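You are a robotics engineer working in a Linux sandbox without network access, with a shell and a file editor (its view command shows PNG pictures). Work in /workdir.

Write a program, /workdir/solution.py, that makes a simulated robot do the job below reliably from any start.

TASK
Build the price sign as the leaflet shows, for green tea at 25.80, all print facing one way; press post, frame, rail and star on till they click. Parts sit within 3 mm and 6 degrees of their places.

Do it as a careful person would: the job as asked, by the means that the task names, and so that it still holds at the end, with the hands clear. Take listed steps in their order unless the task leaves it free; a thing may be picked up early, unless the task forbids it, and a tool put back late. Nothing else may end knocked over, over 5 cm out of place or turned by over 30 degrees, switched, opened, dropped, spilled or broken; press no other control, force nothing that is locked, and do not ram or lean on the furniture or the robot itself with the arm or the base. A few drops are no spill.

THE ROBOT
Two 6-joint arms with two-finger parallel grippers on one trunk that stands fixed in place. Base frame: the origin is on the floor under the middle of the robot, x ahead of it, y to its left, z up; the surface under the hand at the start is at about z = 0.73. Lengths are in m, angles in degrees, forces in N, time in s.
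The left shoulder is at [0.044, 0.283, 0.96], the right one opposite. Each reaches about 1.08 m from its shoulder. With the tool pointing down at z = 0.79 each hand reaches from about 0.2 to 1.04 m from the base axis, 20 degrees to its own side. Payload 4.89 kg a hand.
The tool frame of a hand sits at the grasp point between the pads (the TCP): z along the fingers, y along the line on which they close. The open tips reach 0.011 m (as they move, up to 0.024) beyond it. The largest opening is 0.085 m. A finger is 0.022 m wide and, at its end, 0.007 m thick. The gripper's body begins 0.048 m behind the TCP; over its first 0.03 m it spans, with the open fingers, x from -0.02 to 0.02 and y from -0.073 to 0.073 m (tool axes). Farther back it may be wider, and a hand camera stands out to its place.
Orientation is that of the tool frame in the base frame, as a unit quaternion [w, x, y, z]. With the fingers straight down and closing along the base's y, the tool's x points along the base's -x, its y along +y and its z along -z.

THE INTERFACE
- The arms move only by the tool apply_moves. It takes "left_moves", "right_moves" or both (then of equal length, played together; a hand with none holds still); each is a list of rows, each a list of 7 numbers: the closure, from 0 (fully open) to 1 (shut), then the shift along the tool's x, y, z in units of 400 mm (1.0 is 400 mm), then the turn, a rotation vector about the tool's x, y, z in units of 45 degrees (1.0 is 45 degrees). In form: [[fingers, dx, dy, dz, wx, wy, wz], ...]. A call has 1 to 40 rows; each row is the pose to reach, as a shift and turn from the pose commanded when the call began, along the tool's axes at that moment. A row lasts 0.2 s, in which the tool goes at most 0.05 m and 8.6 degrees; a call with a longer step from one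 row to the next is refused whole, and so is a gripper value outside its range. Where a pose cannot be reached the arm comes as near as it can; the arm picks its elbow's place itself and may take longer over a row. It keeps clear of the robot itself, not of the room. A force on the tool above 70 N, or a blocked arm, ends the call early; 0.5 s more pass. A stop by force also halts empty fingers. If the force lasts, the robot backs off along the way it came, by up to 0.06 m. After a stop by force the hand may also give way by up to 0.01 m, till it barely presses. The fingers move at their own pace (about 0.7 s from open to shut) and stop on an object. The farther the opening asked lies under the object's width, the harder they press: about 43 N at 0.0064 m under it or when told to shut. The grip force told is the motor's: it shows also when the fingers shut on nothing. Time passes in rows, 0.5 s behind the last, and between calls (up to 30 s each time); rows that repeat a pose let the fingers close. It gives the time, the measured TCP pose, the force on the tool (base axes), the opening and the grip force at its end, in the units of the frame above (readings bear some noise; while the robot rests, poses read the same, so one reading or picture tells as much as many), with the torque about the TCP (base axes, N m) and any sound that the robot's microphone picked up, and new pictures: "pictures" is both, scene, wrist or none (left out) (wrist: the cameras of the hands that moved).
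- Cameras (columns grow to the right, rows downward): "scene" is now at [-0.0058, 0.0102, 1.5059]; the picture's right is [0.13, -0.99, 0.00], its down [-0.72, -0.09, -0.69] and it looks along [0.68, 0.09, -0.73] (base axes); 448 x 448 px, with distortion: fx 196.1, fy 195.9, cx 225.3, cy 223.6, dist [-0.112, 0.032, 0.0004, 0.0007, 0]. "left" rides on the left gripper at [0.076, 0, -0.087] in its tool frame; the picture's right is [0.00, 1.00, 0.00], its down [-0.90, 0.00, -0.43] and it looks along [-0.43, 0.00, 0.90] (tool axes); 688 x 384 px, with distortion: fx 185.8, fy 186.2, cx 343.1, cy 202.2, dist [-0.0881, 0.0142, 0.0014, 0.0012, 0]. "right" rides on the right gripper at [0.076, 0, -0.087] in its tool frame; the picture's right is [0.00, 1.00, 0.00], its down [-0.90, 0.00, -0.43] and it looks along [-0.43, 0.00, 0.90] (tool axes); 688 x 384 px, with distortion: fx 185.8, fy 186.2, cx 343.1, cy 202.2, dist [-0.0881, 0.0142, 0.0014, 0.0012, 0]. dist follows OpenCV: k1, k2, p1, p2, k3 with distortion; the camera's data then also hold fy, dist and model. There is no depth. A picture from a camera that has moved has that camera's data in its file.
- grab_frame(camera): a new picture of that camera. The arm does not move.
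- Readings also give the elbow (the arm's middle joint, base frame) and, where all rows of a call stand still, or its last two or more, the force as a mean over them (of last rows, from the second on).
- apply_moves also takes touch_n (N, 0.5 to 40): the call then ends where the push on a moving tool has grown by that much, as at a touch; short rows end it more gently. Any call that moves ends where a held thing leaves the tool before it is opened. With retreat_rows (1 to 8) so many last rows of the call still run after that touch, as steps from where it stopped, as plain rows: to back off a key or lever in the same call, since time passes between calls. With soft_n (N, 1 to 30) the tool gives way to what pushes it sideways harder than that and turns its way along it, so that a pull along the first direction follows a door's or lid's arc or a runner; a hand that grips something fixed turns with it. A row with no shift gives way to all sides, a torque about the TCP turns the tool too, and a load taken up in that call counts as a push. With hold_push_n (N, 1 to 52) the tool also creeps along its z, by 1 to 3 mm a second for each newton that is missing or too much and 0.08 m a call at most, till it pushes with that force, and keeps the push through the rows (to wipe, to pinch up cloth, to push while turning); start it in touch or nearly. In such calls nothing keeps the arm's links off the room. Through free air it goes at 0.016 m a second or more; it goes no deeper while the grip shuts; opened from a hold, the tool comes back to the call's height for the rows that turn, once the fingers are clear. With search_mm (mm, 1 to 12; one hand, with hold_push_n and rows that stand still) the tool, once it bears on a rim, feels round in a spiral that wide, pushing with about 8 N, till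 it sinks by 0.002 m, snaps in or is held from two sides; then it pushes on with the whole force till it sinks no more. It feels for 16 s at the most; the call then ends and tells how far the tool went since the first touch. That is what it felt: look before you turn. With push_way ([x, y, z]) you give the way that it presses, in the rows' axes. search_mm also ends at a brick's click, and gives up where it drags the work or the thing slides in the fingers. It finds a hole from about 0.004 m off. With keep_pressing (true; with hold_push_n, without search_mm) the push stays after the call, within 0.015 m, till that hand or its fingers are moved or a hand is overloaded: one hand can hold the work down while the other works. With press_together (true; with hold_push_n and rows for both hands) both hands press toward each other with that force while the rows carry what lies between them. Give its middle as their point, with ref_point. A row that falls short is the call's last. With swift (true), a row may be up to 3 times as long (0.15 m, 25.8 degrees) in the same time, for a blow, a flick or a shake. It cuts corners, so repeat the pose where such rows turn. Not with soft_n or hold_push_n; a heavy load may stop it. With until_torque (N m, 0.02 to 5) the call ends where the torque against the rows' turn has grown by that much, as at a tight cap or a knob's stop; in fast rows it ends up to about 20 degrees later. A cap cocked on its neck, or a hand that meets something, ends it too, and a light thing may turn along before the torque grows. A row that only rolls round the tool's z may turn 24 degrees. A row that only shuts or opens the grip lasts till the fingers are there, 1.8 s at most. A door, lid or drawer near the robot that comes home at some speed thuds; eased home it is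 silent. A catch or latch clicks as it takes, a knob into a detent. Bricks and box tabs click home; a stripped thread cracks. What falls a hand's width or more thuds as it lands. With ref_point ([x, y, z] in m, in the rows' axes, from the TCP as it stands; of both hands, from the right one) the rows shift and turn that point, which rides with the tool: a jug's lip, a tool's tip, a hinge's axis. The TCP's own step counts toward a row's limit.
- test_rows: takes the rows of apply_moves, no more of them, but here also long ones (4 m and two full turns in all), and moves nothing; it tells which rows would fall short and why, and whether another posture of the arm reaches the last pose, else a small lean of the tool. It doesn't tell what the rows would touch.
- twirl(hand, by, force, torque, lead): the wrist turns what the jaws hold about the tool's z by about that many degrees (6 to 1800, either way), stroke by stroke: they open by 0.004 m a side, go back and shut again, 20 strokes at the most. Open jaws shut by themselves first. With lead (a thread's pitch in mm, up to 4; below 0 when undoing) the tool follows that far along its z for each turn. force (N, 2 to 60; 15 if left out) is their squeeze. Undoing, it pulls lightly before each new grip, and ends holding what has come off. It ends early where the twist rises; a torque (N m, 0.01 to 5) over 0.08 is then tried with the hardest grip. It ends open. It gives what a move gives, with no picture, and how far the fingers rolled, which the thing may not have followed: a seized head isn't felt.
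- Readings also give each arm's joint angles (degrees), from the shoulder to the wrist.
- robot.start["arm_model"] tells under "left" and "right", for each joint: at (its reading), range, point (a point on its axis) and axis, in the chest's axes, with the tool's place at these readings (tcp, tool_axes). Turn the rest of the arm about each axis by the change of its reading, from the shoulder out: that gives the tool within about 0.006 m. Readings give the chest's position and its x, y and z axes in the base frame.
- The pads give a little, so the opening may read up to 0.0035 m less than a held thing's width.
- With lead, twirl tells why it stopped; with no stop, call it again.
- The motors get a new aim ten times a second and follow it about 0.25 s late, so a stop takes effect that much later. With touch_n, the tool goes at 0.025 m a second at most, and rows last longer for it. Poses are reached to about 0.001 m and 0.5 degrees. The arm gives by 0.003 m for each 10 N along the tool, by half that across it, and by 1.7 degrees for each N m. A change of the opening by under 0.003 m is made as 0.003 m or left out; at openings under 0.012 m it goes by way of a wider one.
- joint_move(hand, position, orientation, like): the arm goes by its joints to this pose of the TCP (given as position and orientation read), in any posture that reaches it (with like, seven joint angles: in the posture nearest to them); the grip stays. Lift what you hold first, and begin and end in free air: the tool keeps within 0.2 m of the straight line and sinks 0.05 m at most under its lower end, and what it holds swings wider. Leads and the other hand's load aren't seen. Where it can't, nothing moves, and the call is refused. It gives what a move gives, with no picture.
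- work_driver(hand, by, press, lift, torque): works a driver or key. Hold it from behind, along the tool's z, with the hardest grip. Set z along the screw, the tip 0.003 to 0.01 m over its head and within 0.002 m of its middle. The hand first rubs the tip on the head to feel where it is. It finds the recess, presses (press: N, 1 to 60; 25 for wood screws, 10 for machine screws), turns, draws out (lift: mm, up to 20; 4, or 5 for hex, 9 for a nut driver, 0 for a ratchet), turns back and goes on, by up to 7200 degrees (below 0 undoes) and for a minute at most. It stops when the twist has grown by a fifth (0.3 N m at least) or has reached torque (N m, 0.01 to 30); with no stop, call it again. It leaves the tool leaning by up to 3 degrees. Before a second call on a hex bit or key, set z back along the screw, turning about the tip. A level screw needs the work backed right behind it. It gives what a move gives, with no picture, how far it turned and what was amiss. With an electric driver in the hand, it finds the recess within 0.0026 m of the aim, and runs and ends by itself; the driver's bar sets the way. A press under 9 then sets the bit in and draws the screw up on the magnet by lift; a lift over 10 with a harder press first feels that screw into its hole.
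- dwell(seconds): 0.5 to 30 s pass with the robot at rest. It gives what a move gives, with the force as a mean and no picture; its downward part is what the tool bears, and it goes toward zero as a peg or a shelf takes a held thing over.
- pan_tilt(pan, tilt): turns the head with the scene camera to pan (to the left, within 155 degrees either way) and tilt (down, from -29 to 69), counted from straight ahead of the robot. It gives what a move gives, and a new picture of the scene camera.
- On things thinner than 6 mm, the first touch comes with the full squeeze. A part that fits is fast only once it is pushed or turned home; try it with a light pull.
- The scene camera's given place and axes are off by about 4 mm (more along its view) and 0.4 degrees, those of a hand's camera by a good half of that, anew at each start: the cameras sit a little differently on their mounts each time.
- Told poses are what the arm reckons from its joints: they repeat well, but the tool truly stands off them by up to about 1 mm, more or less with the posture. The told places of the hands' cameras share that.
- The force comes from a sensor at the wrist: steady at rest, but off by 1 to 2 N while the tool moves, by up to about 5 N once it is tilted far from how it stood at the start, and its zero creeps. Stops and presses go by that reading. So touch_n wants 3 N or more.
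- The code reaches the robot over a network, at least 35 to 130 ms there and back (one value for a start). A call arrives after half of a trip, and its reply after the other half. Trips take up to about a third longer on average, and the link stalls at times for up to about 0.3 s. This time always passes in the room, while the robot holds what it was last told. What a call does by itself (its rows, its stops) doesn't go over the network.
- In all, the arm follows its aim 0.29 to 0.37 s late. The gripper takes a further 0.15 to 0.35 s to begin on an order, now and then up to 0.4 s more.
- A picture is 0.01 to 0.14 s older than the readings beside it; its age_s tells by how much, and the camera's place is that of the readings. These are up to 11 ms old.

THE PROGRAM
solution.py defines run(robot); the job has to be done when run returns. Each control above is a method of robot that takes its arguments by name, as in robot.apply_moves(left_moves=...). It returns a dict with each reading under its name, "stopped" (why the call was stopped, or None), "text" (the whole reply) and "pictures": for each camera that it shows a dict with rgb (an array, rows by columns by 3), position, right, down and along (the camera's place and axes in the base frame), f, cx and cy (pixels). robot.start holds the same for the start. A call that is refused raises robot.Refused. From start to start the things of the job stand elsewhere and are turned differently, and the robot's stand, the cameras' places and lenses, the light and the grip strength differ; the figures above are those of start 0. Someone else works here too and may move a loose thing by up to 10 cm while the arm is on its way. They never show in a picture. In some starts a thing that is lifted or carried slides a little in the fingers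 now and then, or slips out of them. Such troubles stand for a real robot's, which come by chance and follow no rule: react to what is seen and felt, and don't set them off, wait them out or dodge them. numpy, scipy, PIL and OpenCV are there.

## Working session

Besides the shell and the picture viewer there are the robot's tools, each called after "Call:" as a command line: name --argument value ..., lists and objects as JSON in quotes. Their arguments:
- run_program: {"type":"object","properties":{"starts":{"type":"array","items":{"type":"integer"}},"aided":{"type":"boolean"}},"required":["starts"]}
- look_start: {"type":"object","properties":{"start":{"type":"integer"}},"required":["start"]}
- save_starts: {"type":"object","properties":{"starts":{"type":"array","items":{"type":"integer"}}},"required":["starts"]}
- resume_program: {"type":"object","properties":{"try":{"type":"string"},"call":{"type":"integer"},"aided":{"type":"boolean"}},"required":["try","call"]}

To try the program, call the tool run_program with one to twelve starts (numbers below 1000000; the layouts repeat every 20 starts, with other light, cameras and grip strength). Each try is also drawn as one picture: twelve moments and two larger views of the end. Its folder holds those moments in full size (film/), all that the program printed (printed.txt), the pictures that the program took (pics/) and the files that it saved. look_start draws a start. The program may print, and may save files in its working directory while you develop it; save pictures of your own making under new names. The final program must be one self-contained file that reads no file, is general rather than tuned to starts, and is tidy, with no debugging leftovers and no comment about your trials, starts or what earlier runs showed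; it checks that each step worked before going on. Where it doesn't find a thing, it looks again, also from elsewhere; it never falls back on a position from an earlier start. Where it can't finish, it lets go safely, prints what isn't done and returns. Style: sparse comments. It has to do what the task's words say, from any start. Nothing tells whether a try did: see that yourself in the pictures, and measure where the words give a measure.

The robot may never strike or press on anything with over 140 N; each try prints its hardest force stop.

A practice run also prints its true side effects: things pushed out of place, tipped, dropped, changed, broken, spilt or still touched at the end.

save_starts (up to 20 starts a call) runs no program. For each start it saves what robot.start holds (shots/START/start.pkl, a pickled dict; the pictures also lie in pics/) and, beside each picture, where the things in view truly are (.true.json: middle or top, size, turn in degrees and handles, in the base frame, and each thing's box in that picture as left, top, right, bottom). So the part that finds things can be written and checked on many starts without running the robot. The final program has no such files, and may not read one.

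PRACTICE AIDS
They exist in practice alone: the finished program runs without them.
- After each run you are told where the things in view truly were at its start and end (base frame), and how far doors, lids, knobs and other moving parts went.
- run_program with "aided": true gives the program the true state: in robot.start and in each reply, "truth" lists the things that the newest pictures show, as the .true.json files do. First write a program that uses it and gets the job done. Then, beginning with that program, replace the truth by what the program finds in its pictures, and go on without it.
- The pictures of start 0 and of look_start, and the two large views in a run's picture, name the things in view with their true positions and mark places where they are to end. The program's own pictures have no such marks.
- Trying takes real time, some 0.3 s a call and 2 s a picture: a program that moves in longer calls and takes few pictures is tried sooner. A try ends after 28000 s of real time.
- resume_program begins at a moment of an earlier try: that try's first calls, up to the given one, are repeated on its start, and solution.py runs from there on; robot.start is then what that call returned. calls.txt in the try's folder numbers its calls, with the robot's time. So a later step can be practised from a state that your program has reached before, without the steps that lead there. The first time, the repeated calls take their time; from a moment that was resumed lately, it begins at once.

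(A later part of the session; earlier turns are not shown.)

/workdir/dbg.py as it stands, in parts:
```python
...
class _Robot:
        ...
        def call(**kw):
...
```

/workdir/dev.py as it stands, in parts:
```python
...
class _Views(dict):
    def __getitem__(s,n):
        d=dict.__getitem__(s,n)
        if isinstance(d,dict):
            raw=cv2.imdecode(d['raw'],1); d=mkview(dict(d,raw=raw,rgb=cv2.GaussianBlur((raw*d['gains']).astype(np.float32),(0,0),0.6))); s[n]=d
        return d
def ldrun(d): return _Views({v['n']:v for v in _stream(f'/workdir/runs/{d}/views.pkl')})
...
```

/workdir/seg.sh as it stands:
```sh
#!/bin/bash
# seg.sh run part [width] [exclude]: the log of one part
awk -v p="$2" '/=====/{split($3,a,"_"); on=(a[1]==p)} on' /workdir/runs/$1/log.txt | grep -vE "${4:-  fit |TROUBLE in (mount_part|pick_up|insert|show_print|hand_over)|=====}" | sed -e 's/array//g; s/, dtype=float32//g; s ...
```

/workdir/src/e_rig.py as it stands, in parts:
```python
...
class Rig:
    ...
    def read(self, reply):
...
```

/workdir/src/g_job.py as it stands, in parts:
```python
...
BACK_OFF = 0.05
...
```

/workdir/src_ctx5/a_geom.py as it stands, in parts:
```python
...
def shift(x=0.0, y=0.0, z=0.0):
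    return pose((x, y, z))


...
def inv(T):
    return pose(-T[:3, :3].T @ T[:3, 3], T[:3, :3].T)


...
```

```bash
cd /workdir && for r in 017_start9 017_start19 019_start23 019_start30 019_start35; do echo "## $r"; grep -E "took|left the tool" runs/$r/log.txt | grep -B1 "left the tool" | grep -v '^--' | sed -E 's/; the commanded.*\[\]//; s/ +reply//' | cut -c1-130; done; ./seg.sh 019_start23 card 150 | grep -vE "search card rack|print|TROUBLE in (travel|meet)" | sed -n '5,40p'
```

```text
## 017_start9
[335] took 8 right cost 0.00 open 26 width 6.0 [-0.2  0.   0. ]
[343] {} stopped in row 10 (right hand): the held thing left the tool {'heard': 'thud'}
## 017_start19
[437] took star right cost 0.00 open 26 width 5.9 [-0.8 -0.6  0.1]
[440] {} stopped in row 8 (right hand): the held thing left the tool {'heard': 'thud'}
## 019_start23
[259] took . right cost 0.00 open 26 width 6.1 [ 0.1 -0.1  0.1]
[262] {} stopped in row 14 (right hand): the held thing left the tool {'heard': 'thud'}
[383] took 2 right cost 1.00 open 26 width 6.1 [ 0.4 -0.5  0.9]
[384] {} stopped in row 4 (right hand): the held thing left the tool {}
[407] took 2 right cost 1.00 open 26 width 6.1 [ 0.3 -0.2  0.6]
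[409] {} stopped in row 6 (right hand): the held thing left the tool {'heard': 'thud'}
[683] took card left cost 1.50 open 76 width 55.9 [-0.6  0.2  0.3]
[690] {} stopped in row 17 (left hand): the held thing left the tool {'heard': 'thud, thud'}
[728] {} stopped in row 1 (right hand): the held thing left the tool {}
## 019_start30
[419] took card left cost 0.00 open 24 width 4.0 [0.1 0.8 0.5]
[420] {} stopped in row 4 (left hand): the held thing left the tool {}
## 019_start35
[289] took 5 right cost 0.81 open 58 width 37.9 [0.2 0.1 0.4]
[296] {} stopped in row 23 (right hand): the held thing left the tool {'heard': 'thud'}
[618] took yuan right cost 0.40 open 26 width 6.0 [0.6 0.7 0.1]
[620] {} stopped in row 12 (right hand): the held thing left the tool {'heard': 'thud, thud'}
[787] took rail left cost 0.00 open 43 width 23.2 [-0.3 -0.1  0.6]
[788] {} stopped in row 4 (left hand): the held thing left the tool {}
[656] TRUTH moved green tea card [0.536, 0.226, 0.942] -141.0 -> [0.494, 0.239, 0.745] -140.0 91
[656]    reply {} None [] {'heard': 'thud'}
[671] search card [0.27 0.27 0.29 0.28 0.28 0.31 0.26 0.24 1.24 1.25 1.24 1.23 0.19 0.17] [493.5 240.  746.3] yaw 39.8 lean 89.7 truth [0.494, 0.239, 
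[671] found again card stray [493.5 240.  746.3] yaw 39.8 lean 89.7 truth [0.494, 0.239, 0.745] -140.0
[677] refit card 0.61 [493.5 239.8 746.2] yaw 39.8 lean 89.2 truth [0.494, 0.239, 0.745] -140.0
[680] refit card 0.59 [493.3 240.2 746.3] yaw -140.3 lean 89.6 truth [0.494, 0.239, 0.745] -140.0
[683] took card left cost 1.50 open 76 width 55.9 [-0.6  0.2  0.3]
[685] met left 5 tool [0.66 0.15 0.88] z [-0.29 -0.92 -0.24]
[688] refit card 0.73 [680.  119.2 889. ] yaw -25.3 lean 30.2 truth [0.68, 0.119, 0.889] -25.0
[690]    reply {} stopped in row 17 (left hand): the held thing left the tool
[702] search card [0.27 0.27 0.43 0.37 0.28 0.22 0.25 0.29 1.21 1.21 1.2  1.21 0.14 0.17] [541.8 -33.2 737.3] yaw -129.1 lean 101.4 truth [0.543, -0.0
[702] found again card stray [541.8 -33.2 737.3] yaw -129.1 lean 101.4 truth [0.543, -0.034, 0.737] -129.0
[708] refit card 0.51 [543.1 -34.3 735.8] yaw -129.0 lean 100.6 truth [0.543, -0.034, 0.737] -129.0
[718] search card [ 0.9   0.9   0.33  0.25  0.27  0.19  0.21  0.19  1.18  1.17  1.17  1.15 -0.02 -0.04] [543.  -33.2 737.6] yaw 51.2 lean 79.6 truth [
[718] found again card stray [543.  -33.2 737.6] yaw -128.8 lean 100.4 truth [0.543, -0.034, 0.737] -129.0
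[722] refit card 0.63 [543.5 -33.8 737. ] yaw -129.2 lean 98.6 truth [0.543, -0.034, 0.737] -129.0
[725] refit card 0.59 [543.  -33.8 736.9] yaw -129.3 lean 98.3 truth [0.543, -0.034, 0.737] -129.0
[728] TRUTH moved green tea card [0.543, -0.034, 0.737] -129.0 -> [0.543, -0.03, 0.732] -120.0 90
[728]    reply {} stopped in row 1 (right hand): the held thing left the tool
[729] TRUTH moved green tea card [0.543, -0.03, 0.732] -120.0 -> [0.523, -0.014, 0.732] -120.0 90
[730] TROUBLE in pinch the grip on the card missed [(0.0851, 0.076), (0.0851, 0.0), (0.0851, 0.076)]
[742] search card [0.33 0.33 0.43 0.34 0.22 0.27 0.25 0.19 0.97 0.75 0.81 0.85 0.71 0.64] [522.5 -13.3 735.4] yaw 59.3 lean 82.5 truth [0.523, -0.014,
[742] found again card stray [522.5 -13.3 735.4] yaw 59.3 lean 82.5 truth [0.523, -0.014, 0.732] -120.0
[748] refit card 0.36 [523.1 -13.4 732.1] yaw 59.5 lean 90.0 truth [0.523, -0.014, 0.732] -120.0
[751] refit card 0.46 [522.8 -13.  732.2] yaw 59.3 lean 90.0 truth [0.523, -0.014, 0.732] -120.0
[754] TRUTH moved green tea card [0.523, -0.014, 0.732] -120.0 -> [0.531, -0.016, 0.732] -118.0 90
[755] TRUTH moved green tea card [0.531, -0.016, 0.732] -118.0 -> [0.54, -0.021, 0.732] -114.0 90
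[756] TROUBLE in pinch the grip on the card missed [(0.0851, 0.0764), (0.0851, 0.0), (0.0851, 0.0764)]
[768] search card [ 0.86  0.84  0.39  0.21  0.21  0.18  0.2   0.16  1.15  1.13  1.19  1.1  -0.24 -0.27] [541.1 -20.5 733. ] yaw -114.2 lean 93.3 truth
[768] found again card stray [541.1 -20.5 733. ] yaw -114.2 lean 93.3 truth [0.54, -0.021, 0.732] -114.0
[772] refit card 0.56 [539.3 -20.5 732. ] yaw -114.4 lean 90.0 truth [0.54, -0.021, 0.732] -114.0
[775] refit card 0.54 [539.2 -20.4 732.1] yaw 65.7 lean 90.0 truth [0.54, -0.021, 0.732] -114.0
[778] TRUTH moved green tea card [0.54, -0.021, 0.732] -114.0 -> [0.557, -0.028, 0.732] -116.0 90
[778] TRUTH moved figure three tile [0.614, -0.099, 0.768] -81.0 -> [0.622, -0.1, 0.768] -83.0 4
[778] TRUTH moved tile rack [0.65, -0.148, 0.752] -81.0 -> [0.655, -0.151, 0.752] -83.0 0
[778] TRUTH moved figure nine tile [0.682, -0.172, 0.79] -81.0 -> [0.686, -0.175, 0.79] -83.0 0
```

```bash
cd /workdir; cat > t12.py <<'E'
# t12.py run name call... : the tool's pose in the part's frame at the last picture before each call
exec(open('dev.py').read())
V=ldrun(sys.argv[1]); name=sys.argv[2]
for c in map(int,sys.argv[3:]):
    n=max(k for k in V if (lambda d:d['call'] if isinstance(d,dict) else d.call)(dict.__getitem__(V,k))<=c); v=V[n]
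    G=inv(v.poses[name])@v.tools[v.hand]@shift(z=BACK_OFF); print(c,n,v.hand,'tcp',(G[:3,3]*1e3).round(1),'y',G[:3,1].round(2),'z',G[:3,2].round(2),'world',(v.tools[v.hand]@shift(z=BACK_OFF))[:3,3].round(4),v.tools[v.hand][:3,2].round(2))
E
python3 t12.py 019_start23 card 680 725 751 775 800; grep -E "took card" runs/019_start23/log.txt; python3 t12.py 019_start38 . 218; grep -E "^\[(20[0-9]|21[0-9]|22[0-3])\]" runs/019_start38/log.txt | grep -E "refit|TRUTH" | cut -c1-130; grep -h "took" runs/019*/log.txt runs/016*/log.txt | grep -vE "cost 0.[0-9]+ open (26|24|35|40|43|51|31)" | awk '{print $3,$6,$8,$10}' | sort | tr '\n' ';'
```

```text
680 194 left tcp [-30.2  16.4  28. ] y [0.   0.01 1.  ] z [-0.   -1.    0.01] world [0.5166 0.2589 0.7632] [ 0.    0.03 -1.  ]
725 209 right tcp [30.2 19.1 28. ] y [ 0. -0.  1.] z [ 0. -1. -0.] world [ 0.5221 -0.0554  0.7558] [ 0.12 -0.09 -0.99]
751 216 right tcp [30.  19.  27.6] y [-0. -0. -1.] z [-0. -1.  0.] world [0.5379 0.0126 0.7511] [ 0.  0. -1.]
775 223 right tcp [54.9 18.  27.1] y [-0.01  0.   -1.  ] z [-0. -1. -0.] world [0.5612 0.0298 0.7501] [-0. -0. -1.]
800 230 right tcp [54.9 18.6 27.3] y [-0.  0.  1.] z [-0. -1.  0.] world [ 0.5332 -0.078   0.7505] [ 0.  0. -1.]
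[653] took card left cost 0.00 open 24 width 4.2 [ 0.1  0.3 -0.2]
[683] took card left cost 1.50 open 76 width 55.9 [-0.6  0.2  0.3]
[802] took card right cost 2.13 open 76 width 55.9 [0.6 0.3 0.2]
[819] took card left cost 0.00 open 24 width 4.2 [ 0.5  0.4 -1.9]
218 57 right tcp [-11.1 -19.6  30.1] y [-0. -0.  1.] z [0.42 0.91 0.  ] world [ 0.5592 -0.1521  0.7549] [ 0.22  0.15 -0.96]
[215] refit . 0.83 [ 565.5 -147.9  733.7] yaw 34.4 lean 89.9 truth [0.566, -0.148, 0.733] 35.0
[218] refit . 0.84 [ 565.4 -147.8  733.3] yaw 34.4 lean 90.2 truth [0.566, -0.148, 0.733] 35.0
[221] TRUTH moved point tile [0.566, -0.148, 0.733] 35.0 -> [0.566, -0.136, 0.733] 32.0 90
. 1.02 34 14.0;. 1.02 34 14.0;. 1.02 34 14.1;. 1.02 34 14.1;. 1.09 26 6.0;. 1.45 26 6.0;. 1.45 26 6.0;. 2.26 80 60.0;0 0.81 58 38.1;2 0.81 58 38.0;2 0.81 58 38.0;2 0.81 58 38.1;2 1.00 26 6.1;2 1.00 26 6.1;5 0.55 80 60.1;5 0.81 58 37.9;5 0.81 58 37.9;5 1.45 58 38.0;8 0.81 58 38.0;8 0.81 58 38.0;8 0.81 58 38.1;8 1.72 49 38.0;card 1.20 24 4.4;card 1.50 76 55.9;card 1.71 62 56.1;card 2.13 76 55.9;card 2.55 76 55.9;frame 0.30 34 14.1;frame 0.87 28 10.0;frame 0.87 28 10.0;frame 0.87 28 9.9;frame 0.87 28 9.9;frame 0.87 28 9.9;post 1.30 40 20.1;post 1.32 31 20.0;rail 0.00 34 23.1;rail 0.90 27 14.8;rail 1.20 43 23.7;rail 3.15 36 15.0;star 1.31 43 22.7;star 1.31 43 23.2;star 1.58 43 23.1;star 1.62 43 22.7;yuan 0.45 55 34.9;yuan 0.53 80 60.0;yuan 0.81 55 34.8;yuan 1.02 55 35.1;yuan 1.02 55 35.2;
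```

```bash
cd /workdir && sed -n '751,757p' runs/019_start23/calls.txt; cat > solution.py <<'E'
import numpy as np
def run(robot):
    def show(t, r): print(t, np.round(r['right_position'], 4), r['right_width'], r['right_contact_force'], r['right_finger_force'], r['stopped'])
    show('start', robot.start)
    for w in (68, 62, 58, 54, 50):
        r = robot.apply_moves(right_moves=[[1 - w / 85, 0, 0, 0, 0, 0, 0]] * 2, pictures='wrist' if w in (62, 54) else 'none'); show(w, r)
E
```

```text
751 1434.7 s grab_frame
752 1435.7 s apply_moves
753 1438.0 s apply_moves
754 1440.0 s apply_moves
755 1442.3 s apply_moves
756 1443.5 s apply_moves
757 1445.5 s apply_moves
```

Call:
resume_program --try "019_start23" --call 753

```text
start 23: the program ran to its end; ended at 1445 s after 5 calls; force stops 0; side effects: card green is still touched; picture: runs/020_start23/film.png
truly, at the start (base frame, m): sign foot middle [0.664, 0.111, 0.746], turned -96.0 degrees; figure eight tile middle [0.606, -0.046, 0.768], turned -79.0 degrees; point tile middle [0.627, -0.152, 0.768], turned -79.0 degrees; figure two tile middle [0.637, -0.205, 0.768], turned -79.0 degrees; figure zero tile middle [0.665, -0.055, 0.79], turned -79.0 degrees; white currency tile middle [0.676, -0.112, 0.79], turned -79.0 degrees; figure five tile middle [0.699, -0.226, 0.79], turned -79.0 degrees; green tea card middle [0.714, 0.398, 0.766], turned -82.0 degrees; sign post middle [0.849, 0.133, 0.74], turned 76.0 degrees; sign frame middle [0.812, 0.321, 0.813], turned -91.0 degrees; top rail middle [0.577, 0.392, 0.743], turned -84.0 degrees; orange star middle [0.827, -0.169, 0.772], turned -90.0 degrees; figure nine tile middle [0.687, -0.169, 0.79], turned -79.0 degrees; figure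 six tile middle [0.648, -0.258, 0.768], turned -79.0 degrees; figure three tile middle [0.616, -0.099, 0.768], turned -79.0 degrees; tile rack middle [0.654, -0.146, 0.752], turned -79.0 degrees
truly, at the end (base frame, m): sign foot middle [0.421, 0.119, 0.746], turned -180.0 degrees; figure eight tile middle [0.409, 0.135, 0.856], turned -179.0 degrees; point tile middle [0.441, 0.135, 0.856], turned -179.0 degrees; figure two tile middle [0.514, 0.137, 0.856], turned -179.0 degrees; figure zero tile middle [0.367, 0.135, 0.856], turned -180.0 degrees; white currency tile middle [0.325, 0.135, 0.856], turned -179.0 degrees; figure five tile middle [0.471, 0.136, 0.856], turned -179.0 degrees; green tea card middle [0.522, -0.013, 0.732], turned -120.0 degrees; sign post middle [0.421, 0.119, 0.779], turned 0.0 degrees; sign frame middle [0.421, 0.119, 0.874], turned -179.0 degrees; top rail middle [0.577, 0.392, 0.743], turned -84.0 degrees; orange star middle [0.827, -0.169, 0.772], turned -90.0 degrees; figure three tile middle [0.614, -0.099, 0.768], turned -81.0 degrees; tile rack middle [0.65, -0.148, 0.752], turned -81.0 degrees; figure nine tile middle [0.682, -0.172, 0.79], turned -81.0 degrees; figure six tile middle [0.638, -0.259, 0.768], turned -81.0 degrees
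start [0.5374 0.0124 0.7515] 0.0764 [0.3, -0.1, 1.0] 0.0 None
68 [0.5383 0.0128 0.7515] 0.0684 [0.4, 0.0, 1.1] 0.0 None
62 [0.5383 0.0128 0.7515] 0.0623 [0.2, -0.1, 1.2] 0.0 None
58 [0.5383 0.0128 0.7515] 0.0585 [0.1, -0.2, 1.2] 0.0 None
54 [0.5386 0.0127 0.7532] 0.0543 [0.7, 0.0, 4.6] 1.0 None
50 [0.5389 0.0128 0.755 ] 0.0486 [-0.7, -2.2, 9.3] 1.8 None
```

```bash
cd /workdir; grep -E "^\[(21[0-9]|22[0-9])\]" runs/019_start26/log.txt | grep -v TROUBLE | cut -c1-190 | head -22; ./seg.sh 019_start23 yuan 170 "TROUBLE|=====" | tail -14;  ./seg.sh 019_start38 yuan 170 "TROUBLE|=====" | grep -E "touch|search yuan off"
```

```text
[212] took . left cost 1.45 open 26 width 6.0 [ 1.3 -1.9 -1. ]
[215] handed over to left {'left': 0.006, 'right': 0.0148}
[218] met left 0 tool [ 0.35 -0.13  1.07] z [ 0.76 -0.56 -0.33]
[221]   fit .@57:0.01 .@58:0.83 [ 1.  -0.9 -0.4 -0.1  0.8 -0.8]
[221] refit . 0.00 [ 700.2   60.3 1070.6] yaw -130.5 lean 156.2 truth [0.381, -0.16, 1.07] -9.0
[221]   fit .@57:0.00 .@58:0.63 [ 0.9 -0.9 -0.3 -0.7 -0.8 -1.1]
[221] refit . 0.00 [ 700.2   60.3 1070.6] yaw -130.5 lean 156.2 truth [0.381, -0.16, 1.07] -9.0
[221]   fit .@57:0.07 .@58:0.75 [ 0.7 -0.8  0.4 -0.8  0.9 -1.4]
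[221] refit . 0.00 [ 700.2   60.3 1070.6] yaw -130.5 lean 156.2 truth [0.381, -0.16, 1.07] -9.0
[221]   fit .@57:0.12 .@58:0.49 [ 1.2 -0.8 -1.2 -0.7 -0.7 -1.2]
[221] refit . 0.00 [ 700.2   60.3 1070.6] yaw -130.5 lean 156.2 truth [0.381, -0.16, 1.07] -9.0
[221]   fit .@57:0.02 .@58:0.43 [-0.5  0.   0.2 -0.8 -1.2  0.2]
[221] refit . 0.00 [ 700.2   60.3 1070.6] yaw -130.5 lean 156.2 truth [0.381, -0.16, 1.07] -9.0
[221]   fit .@57:0.05 .@58:0.39 [ 1.8 -1.3 -1.5 -0.2 -0.  -1.1]
[221] refit . 0.00 [ 700.2   60.3 1070.6] yaw -130.5 lean 156.2 truth [0.381, -0.16, 1.07] -9.0
[221]   fit .@57:0.00 .@58:0.30 [ 0.7  0.   0.1 -1.3  0.8  0.3]
[221] refit . 0.00 [ 700.2   60.3 1070.6] yaw -130.5 lean 156.2 truth [0.381, -0.16, 1.07] -9.0
[221] ===== ._1 robot t 479.9 real 548
[222] met left 0 tool [ 0.35 -0.13  1.07] z [ 0.76 -0.56 -0.33]
[225]   fit .@59:0.00 .@60:0.85 [ 0.5 -1.1 -0.2 -0.9  0.8 -0.1]
[225] refit . 0.00 [ 700.2   60.3 1070.6] yaw -130.5 lean 156.2 truth [0.381, -0.16, 1.07] -9.0
[225]   fit .@59:0.00 .@60:0.59 [ 0.5 -0.7 -0.2 -1.  -1.  -0.8]
[632]   fit yuan@181:0.76 frame@181:0.71 yuan@182:0.26 frame@182:0.83 [ 0.7 -0.7 -0.   0.1 -0.2 -0.1] [-0.2 -0.2  8.4 -0.2 -1.2 -0.1] [-0.2  0.4  0.3 -0.  -0.  -0. ]
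[632]   fit yuan@181:0.75 frame@181:0.72 yuan@182:0.26 frame@182:0.83 [ 0.7 -0.7  0.   0.1 -0.2 -0.1] [-0.3 -0.2  8.3 -0.2 -1.3 -0.1] [-0.2  0.4  0.3 -0.  -0.  -0. ]
[632]   fit yuan@181:0.77 frame@181:0.71 yuan@182:0.08 frame@182:0.83 [ 0.8 -0.8  0.   0.1 -0.2 -0.2] [-0.9 -0.2  5.2 -0.1 -1.7 -0.1] [-0.3  0.4  0.  -0.  -0.  -0. ]
[632]   fit yuan@181:0.77 frame@181:0.71 yuan@182:0.26 frame@182:0.83 [ 0.7 -0.7 -0.   0.1 -0.2 -0.1] [-0.3 -0.2  8.3 -0.2 -1.3 -0.1] [-0.2  0.4  0.3 -0.  -0.  -0. ]
[632]   fit yuan@181:0.68 frame@181:0.71 yuan@182:0.47 frame@182:0.83 [ 0.8 -0.7  0.   0.1 -0.2 -0.1] [-0.8 -0.2  8.3 -0.1 -0.9 -0.1] [-0.2  0.5  0.1 -0.  -0.  -0. ]
[632]   fit yuan@181:0.77 frame@181:0.72 yuan@182:0.15 frame@182:0.83 [ 0.8 -0.7  0.   0.1 -0.2 -0.1] [-0.5 -0.2  7.1 -0.2 -0.9 -0.1] [-0.2  0.5  0.2 -0.  -0.  -0. ]
[632]   fit yuan@181:0.74 frame@181:0.72 yuan@182:0.26 frame@182:0.83 [ 0.8 -0.7 -0.   0.1 -0.3 -0.1] [-0.6 -0.2  8.4 -0.2 -1.1 -0.1] [-0.2  0.4  0.1 -0.  -0.  -0. ]
[632]   fit yuan@181:0.76 frame@181:0.72 yuan@182:0.25 frame@182:0.83 [ 0.7 -0.7 -0.   0.1 -0.2 -0.1] [-0.3 -0.2  8.4 -0.2 -1.3 -0.1] [-0.2  0.4  0.3 -0.  -0.  -0. ]
[636]   fit yuan@183:0.77 frame@183:0.72 yuan@184:0.59 frame@184:0.86 [ 0.5 -0.2  0.3  0.1 -0.1  0. ] [ 0.  -0.3  9.6 -0.1 -1.7 -0. ] [-0.2  0.8  0.8 -0.1 -0.   0. ]
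[640] touch yuan off goal [-1.06  0.23 14.75] force [-2.7 -0.2 -1.8] width 6.1 True
[641]    reply {'hold_push_n': 10, 'push_way': [-0.035975876129744275, -0.0041066160703842804, 0.9993442209975241], 'search_mm': 5} stopped in row 4 (left hand): it sank 
[641] search yuan off goal [-0.96 -0.67 -2.25] force [-0.4  0.1  1.4] width 6.1 True
[644]   fit yuan@185:0.62 [ 0.3 -0.4 -0.7  1.2  0.5  0. ]
[644] shows yuan True [324.4 134.5 858.1] yaw -179.6 lean 0.6 truth [0.325, 0.135, 0.856] -179.0
[592] touch yuan off goal [-0.29 -0.05 12.65] force [0.1 0.3 0.8] width 6.0 True
[609] touch yuan off goal [ 0.21 -0.02 -4.08] force [ 0.6  0.  -0.1] width 6.0 False
[626] touch yuan off goal [-0.78 -0.33 12.34] force [-1.5  0.5  1.6] width 6.0 True
[627] search yuan off goal [-3.78 -0.03 -8.96] force [0.6 0.2 1. ] width 6.0 True
```

```bash
cd /workdir && ls && wc -l src/*.py && cat build.sh
```

```text
build.sh
cl17.npy
dbg.py
dev.py
drops.pkl
drops.py
ed.py
fr.pkl
geo.py
lg.sh
lib0.py
lost.py
mkstate.py
mont.py
pics
pv.py
r7.sh
runs
seg.sh
shots
showplan.py
sm.sh
solution.py
src
src_ctx5
st.pkl
start0
t1.py
t10.py
t11.py
t12.py
t2.py
t3.py
t4.py
t5.py
t6.py
t7.py
t8.py
t9.py
tab.py
v
view.py
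   181 src/a_geom.py
   144 src/b_parts.py
   389 src/c_vision.py
   123 src/d_arm.py
   282 src/e_rig.py
   280 src/f_bench.py
   600 src/g_job.py
    12 src/z_main.py
  2011 total
#!/bin/bash
# build.sh final | build.sh [state.pkl]
cd /workdir
cat src/[a-z]_*.py > solution.py
[ "$1" = final ] && sed -i '/# dev$/d' solution.py && exit
python3 - "$1" >> solution.py <<'P'
import sys,zlib,base64,pickle
f=sys.argv[1]
print('\nRESUME=%r'%(base64.b64encode(zlib.compress(open(f,'rb').read())).decode() if f else ''))
import os
print('FORCE=%r'%os.environ.get('FORCE','').split())
print('DROPS=%r; SEED=%s; GOON=%r'%(os.environ.get('DROPS','').split(),os.environ.get('SEED',0),bool(os.environ.get('DROPS'))))
if f: print('call',pickle.load(open(f,'rb'))[0],file=sys.stderr)
P
cat dbg.py >> solution.py
```

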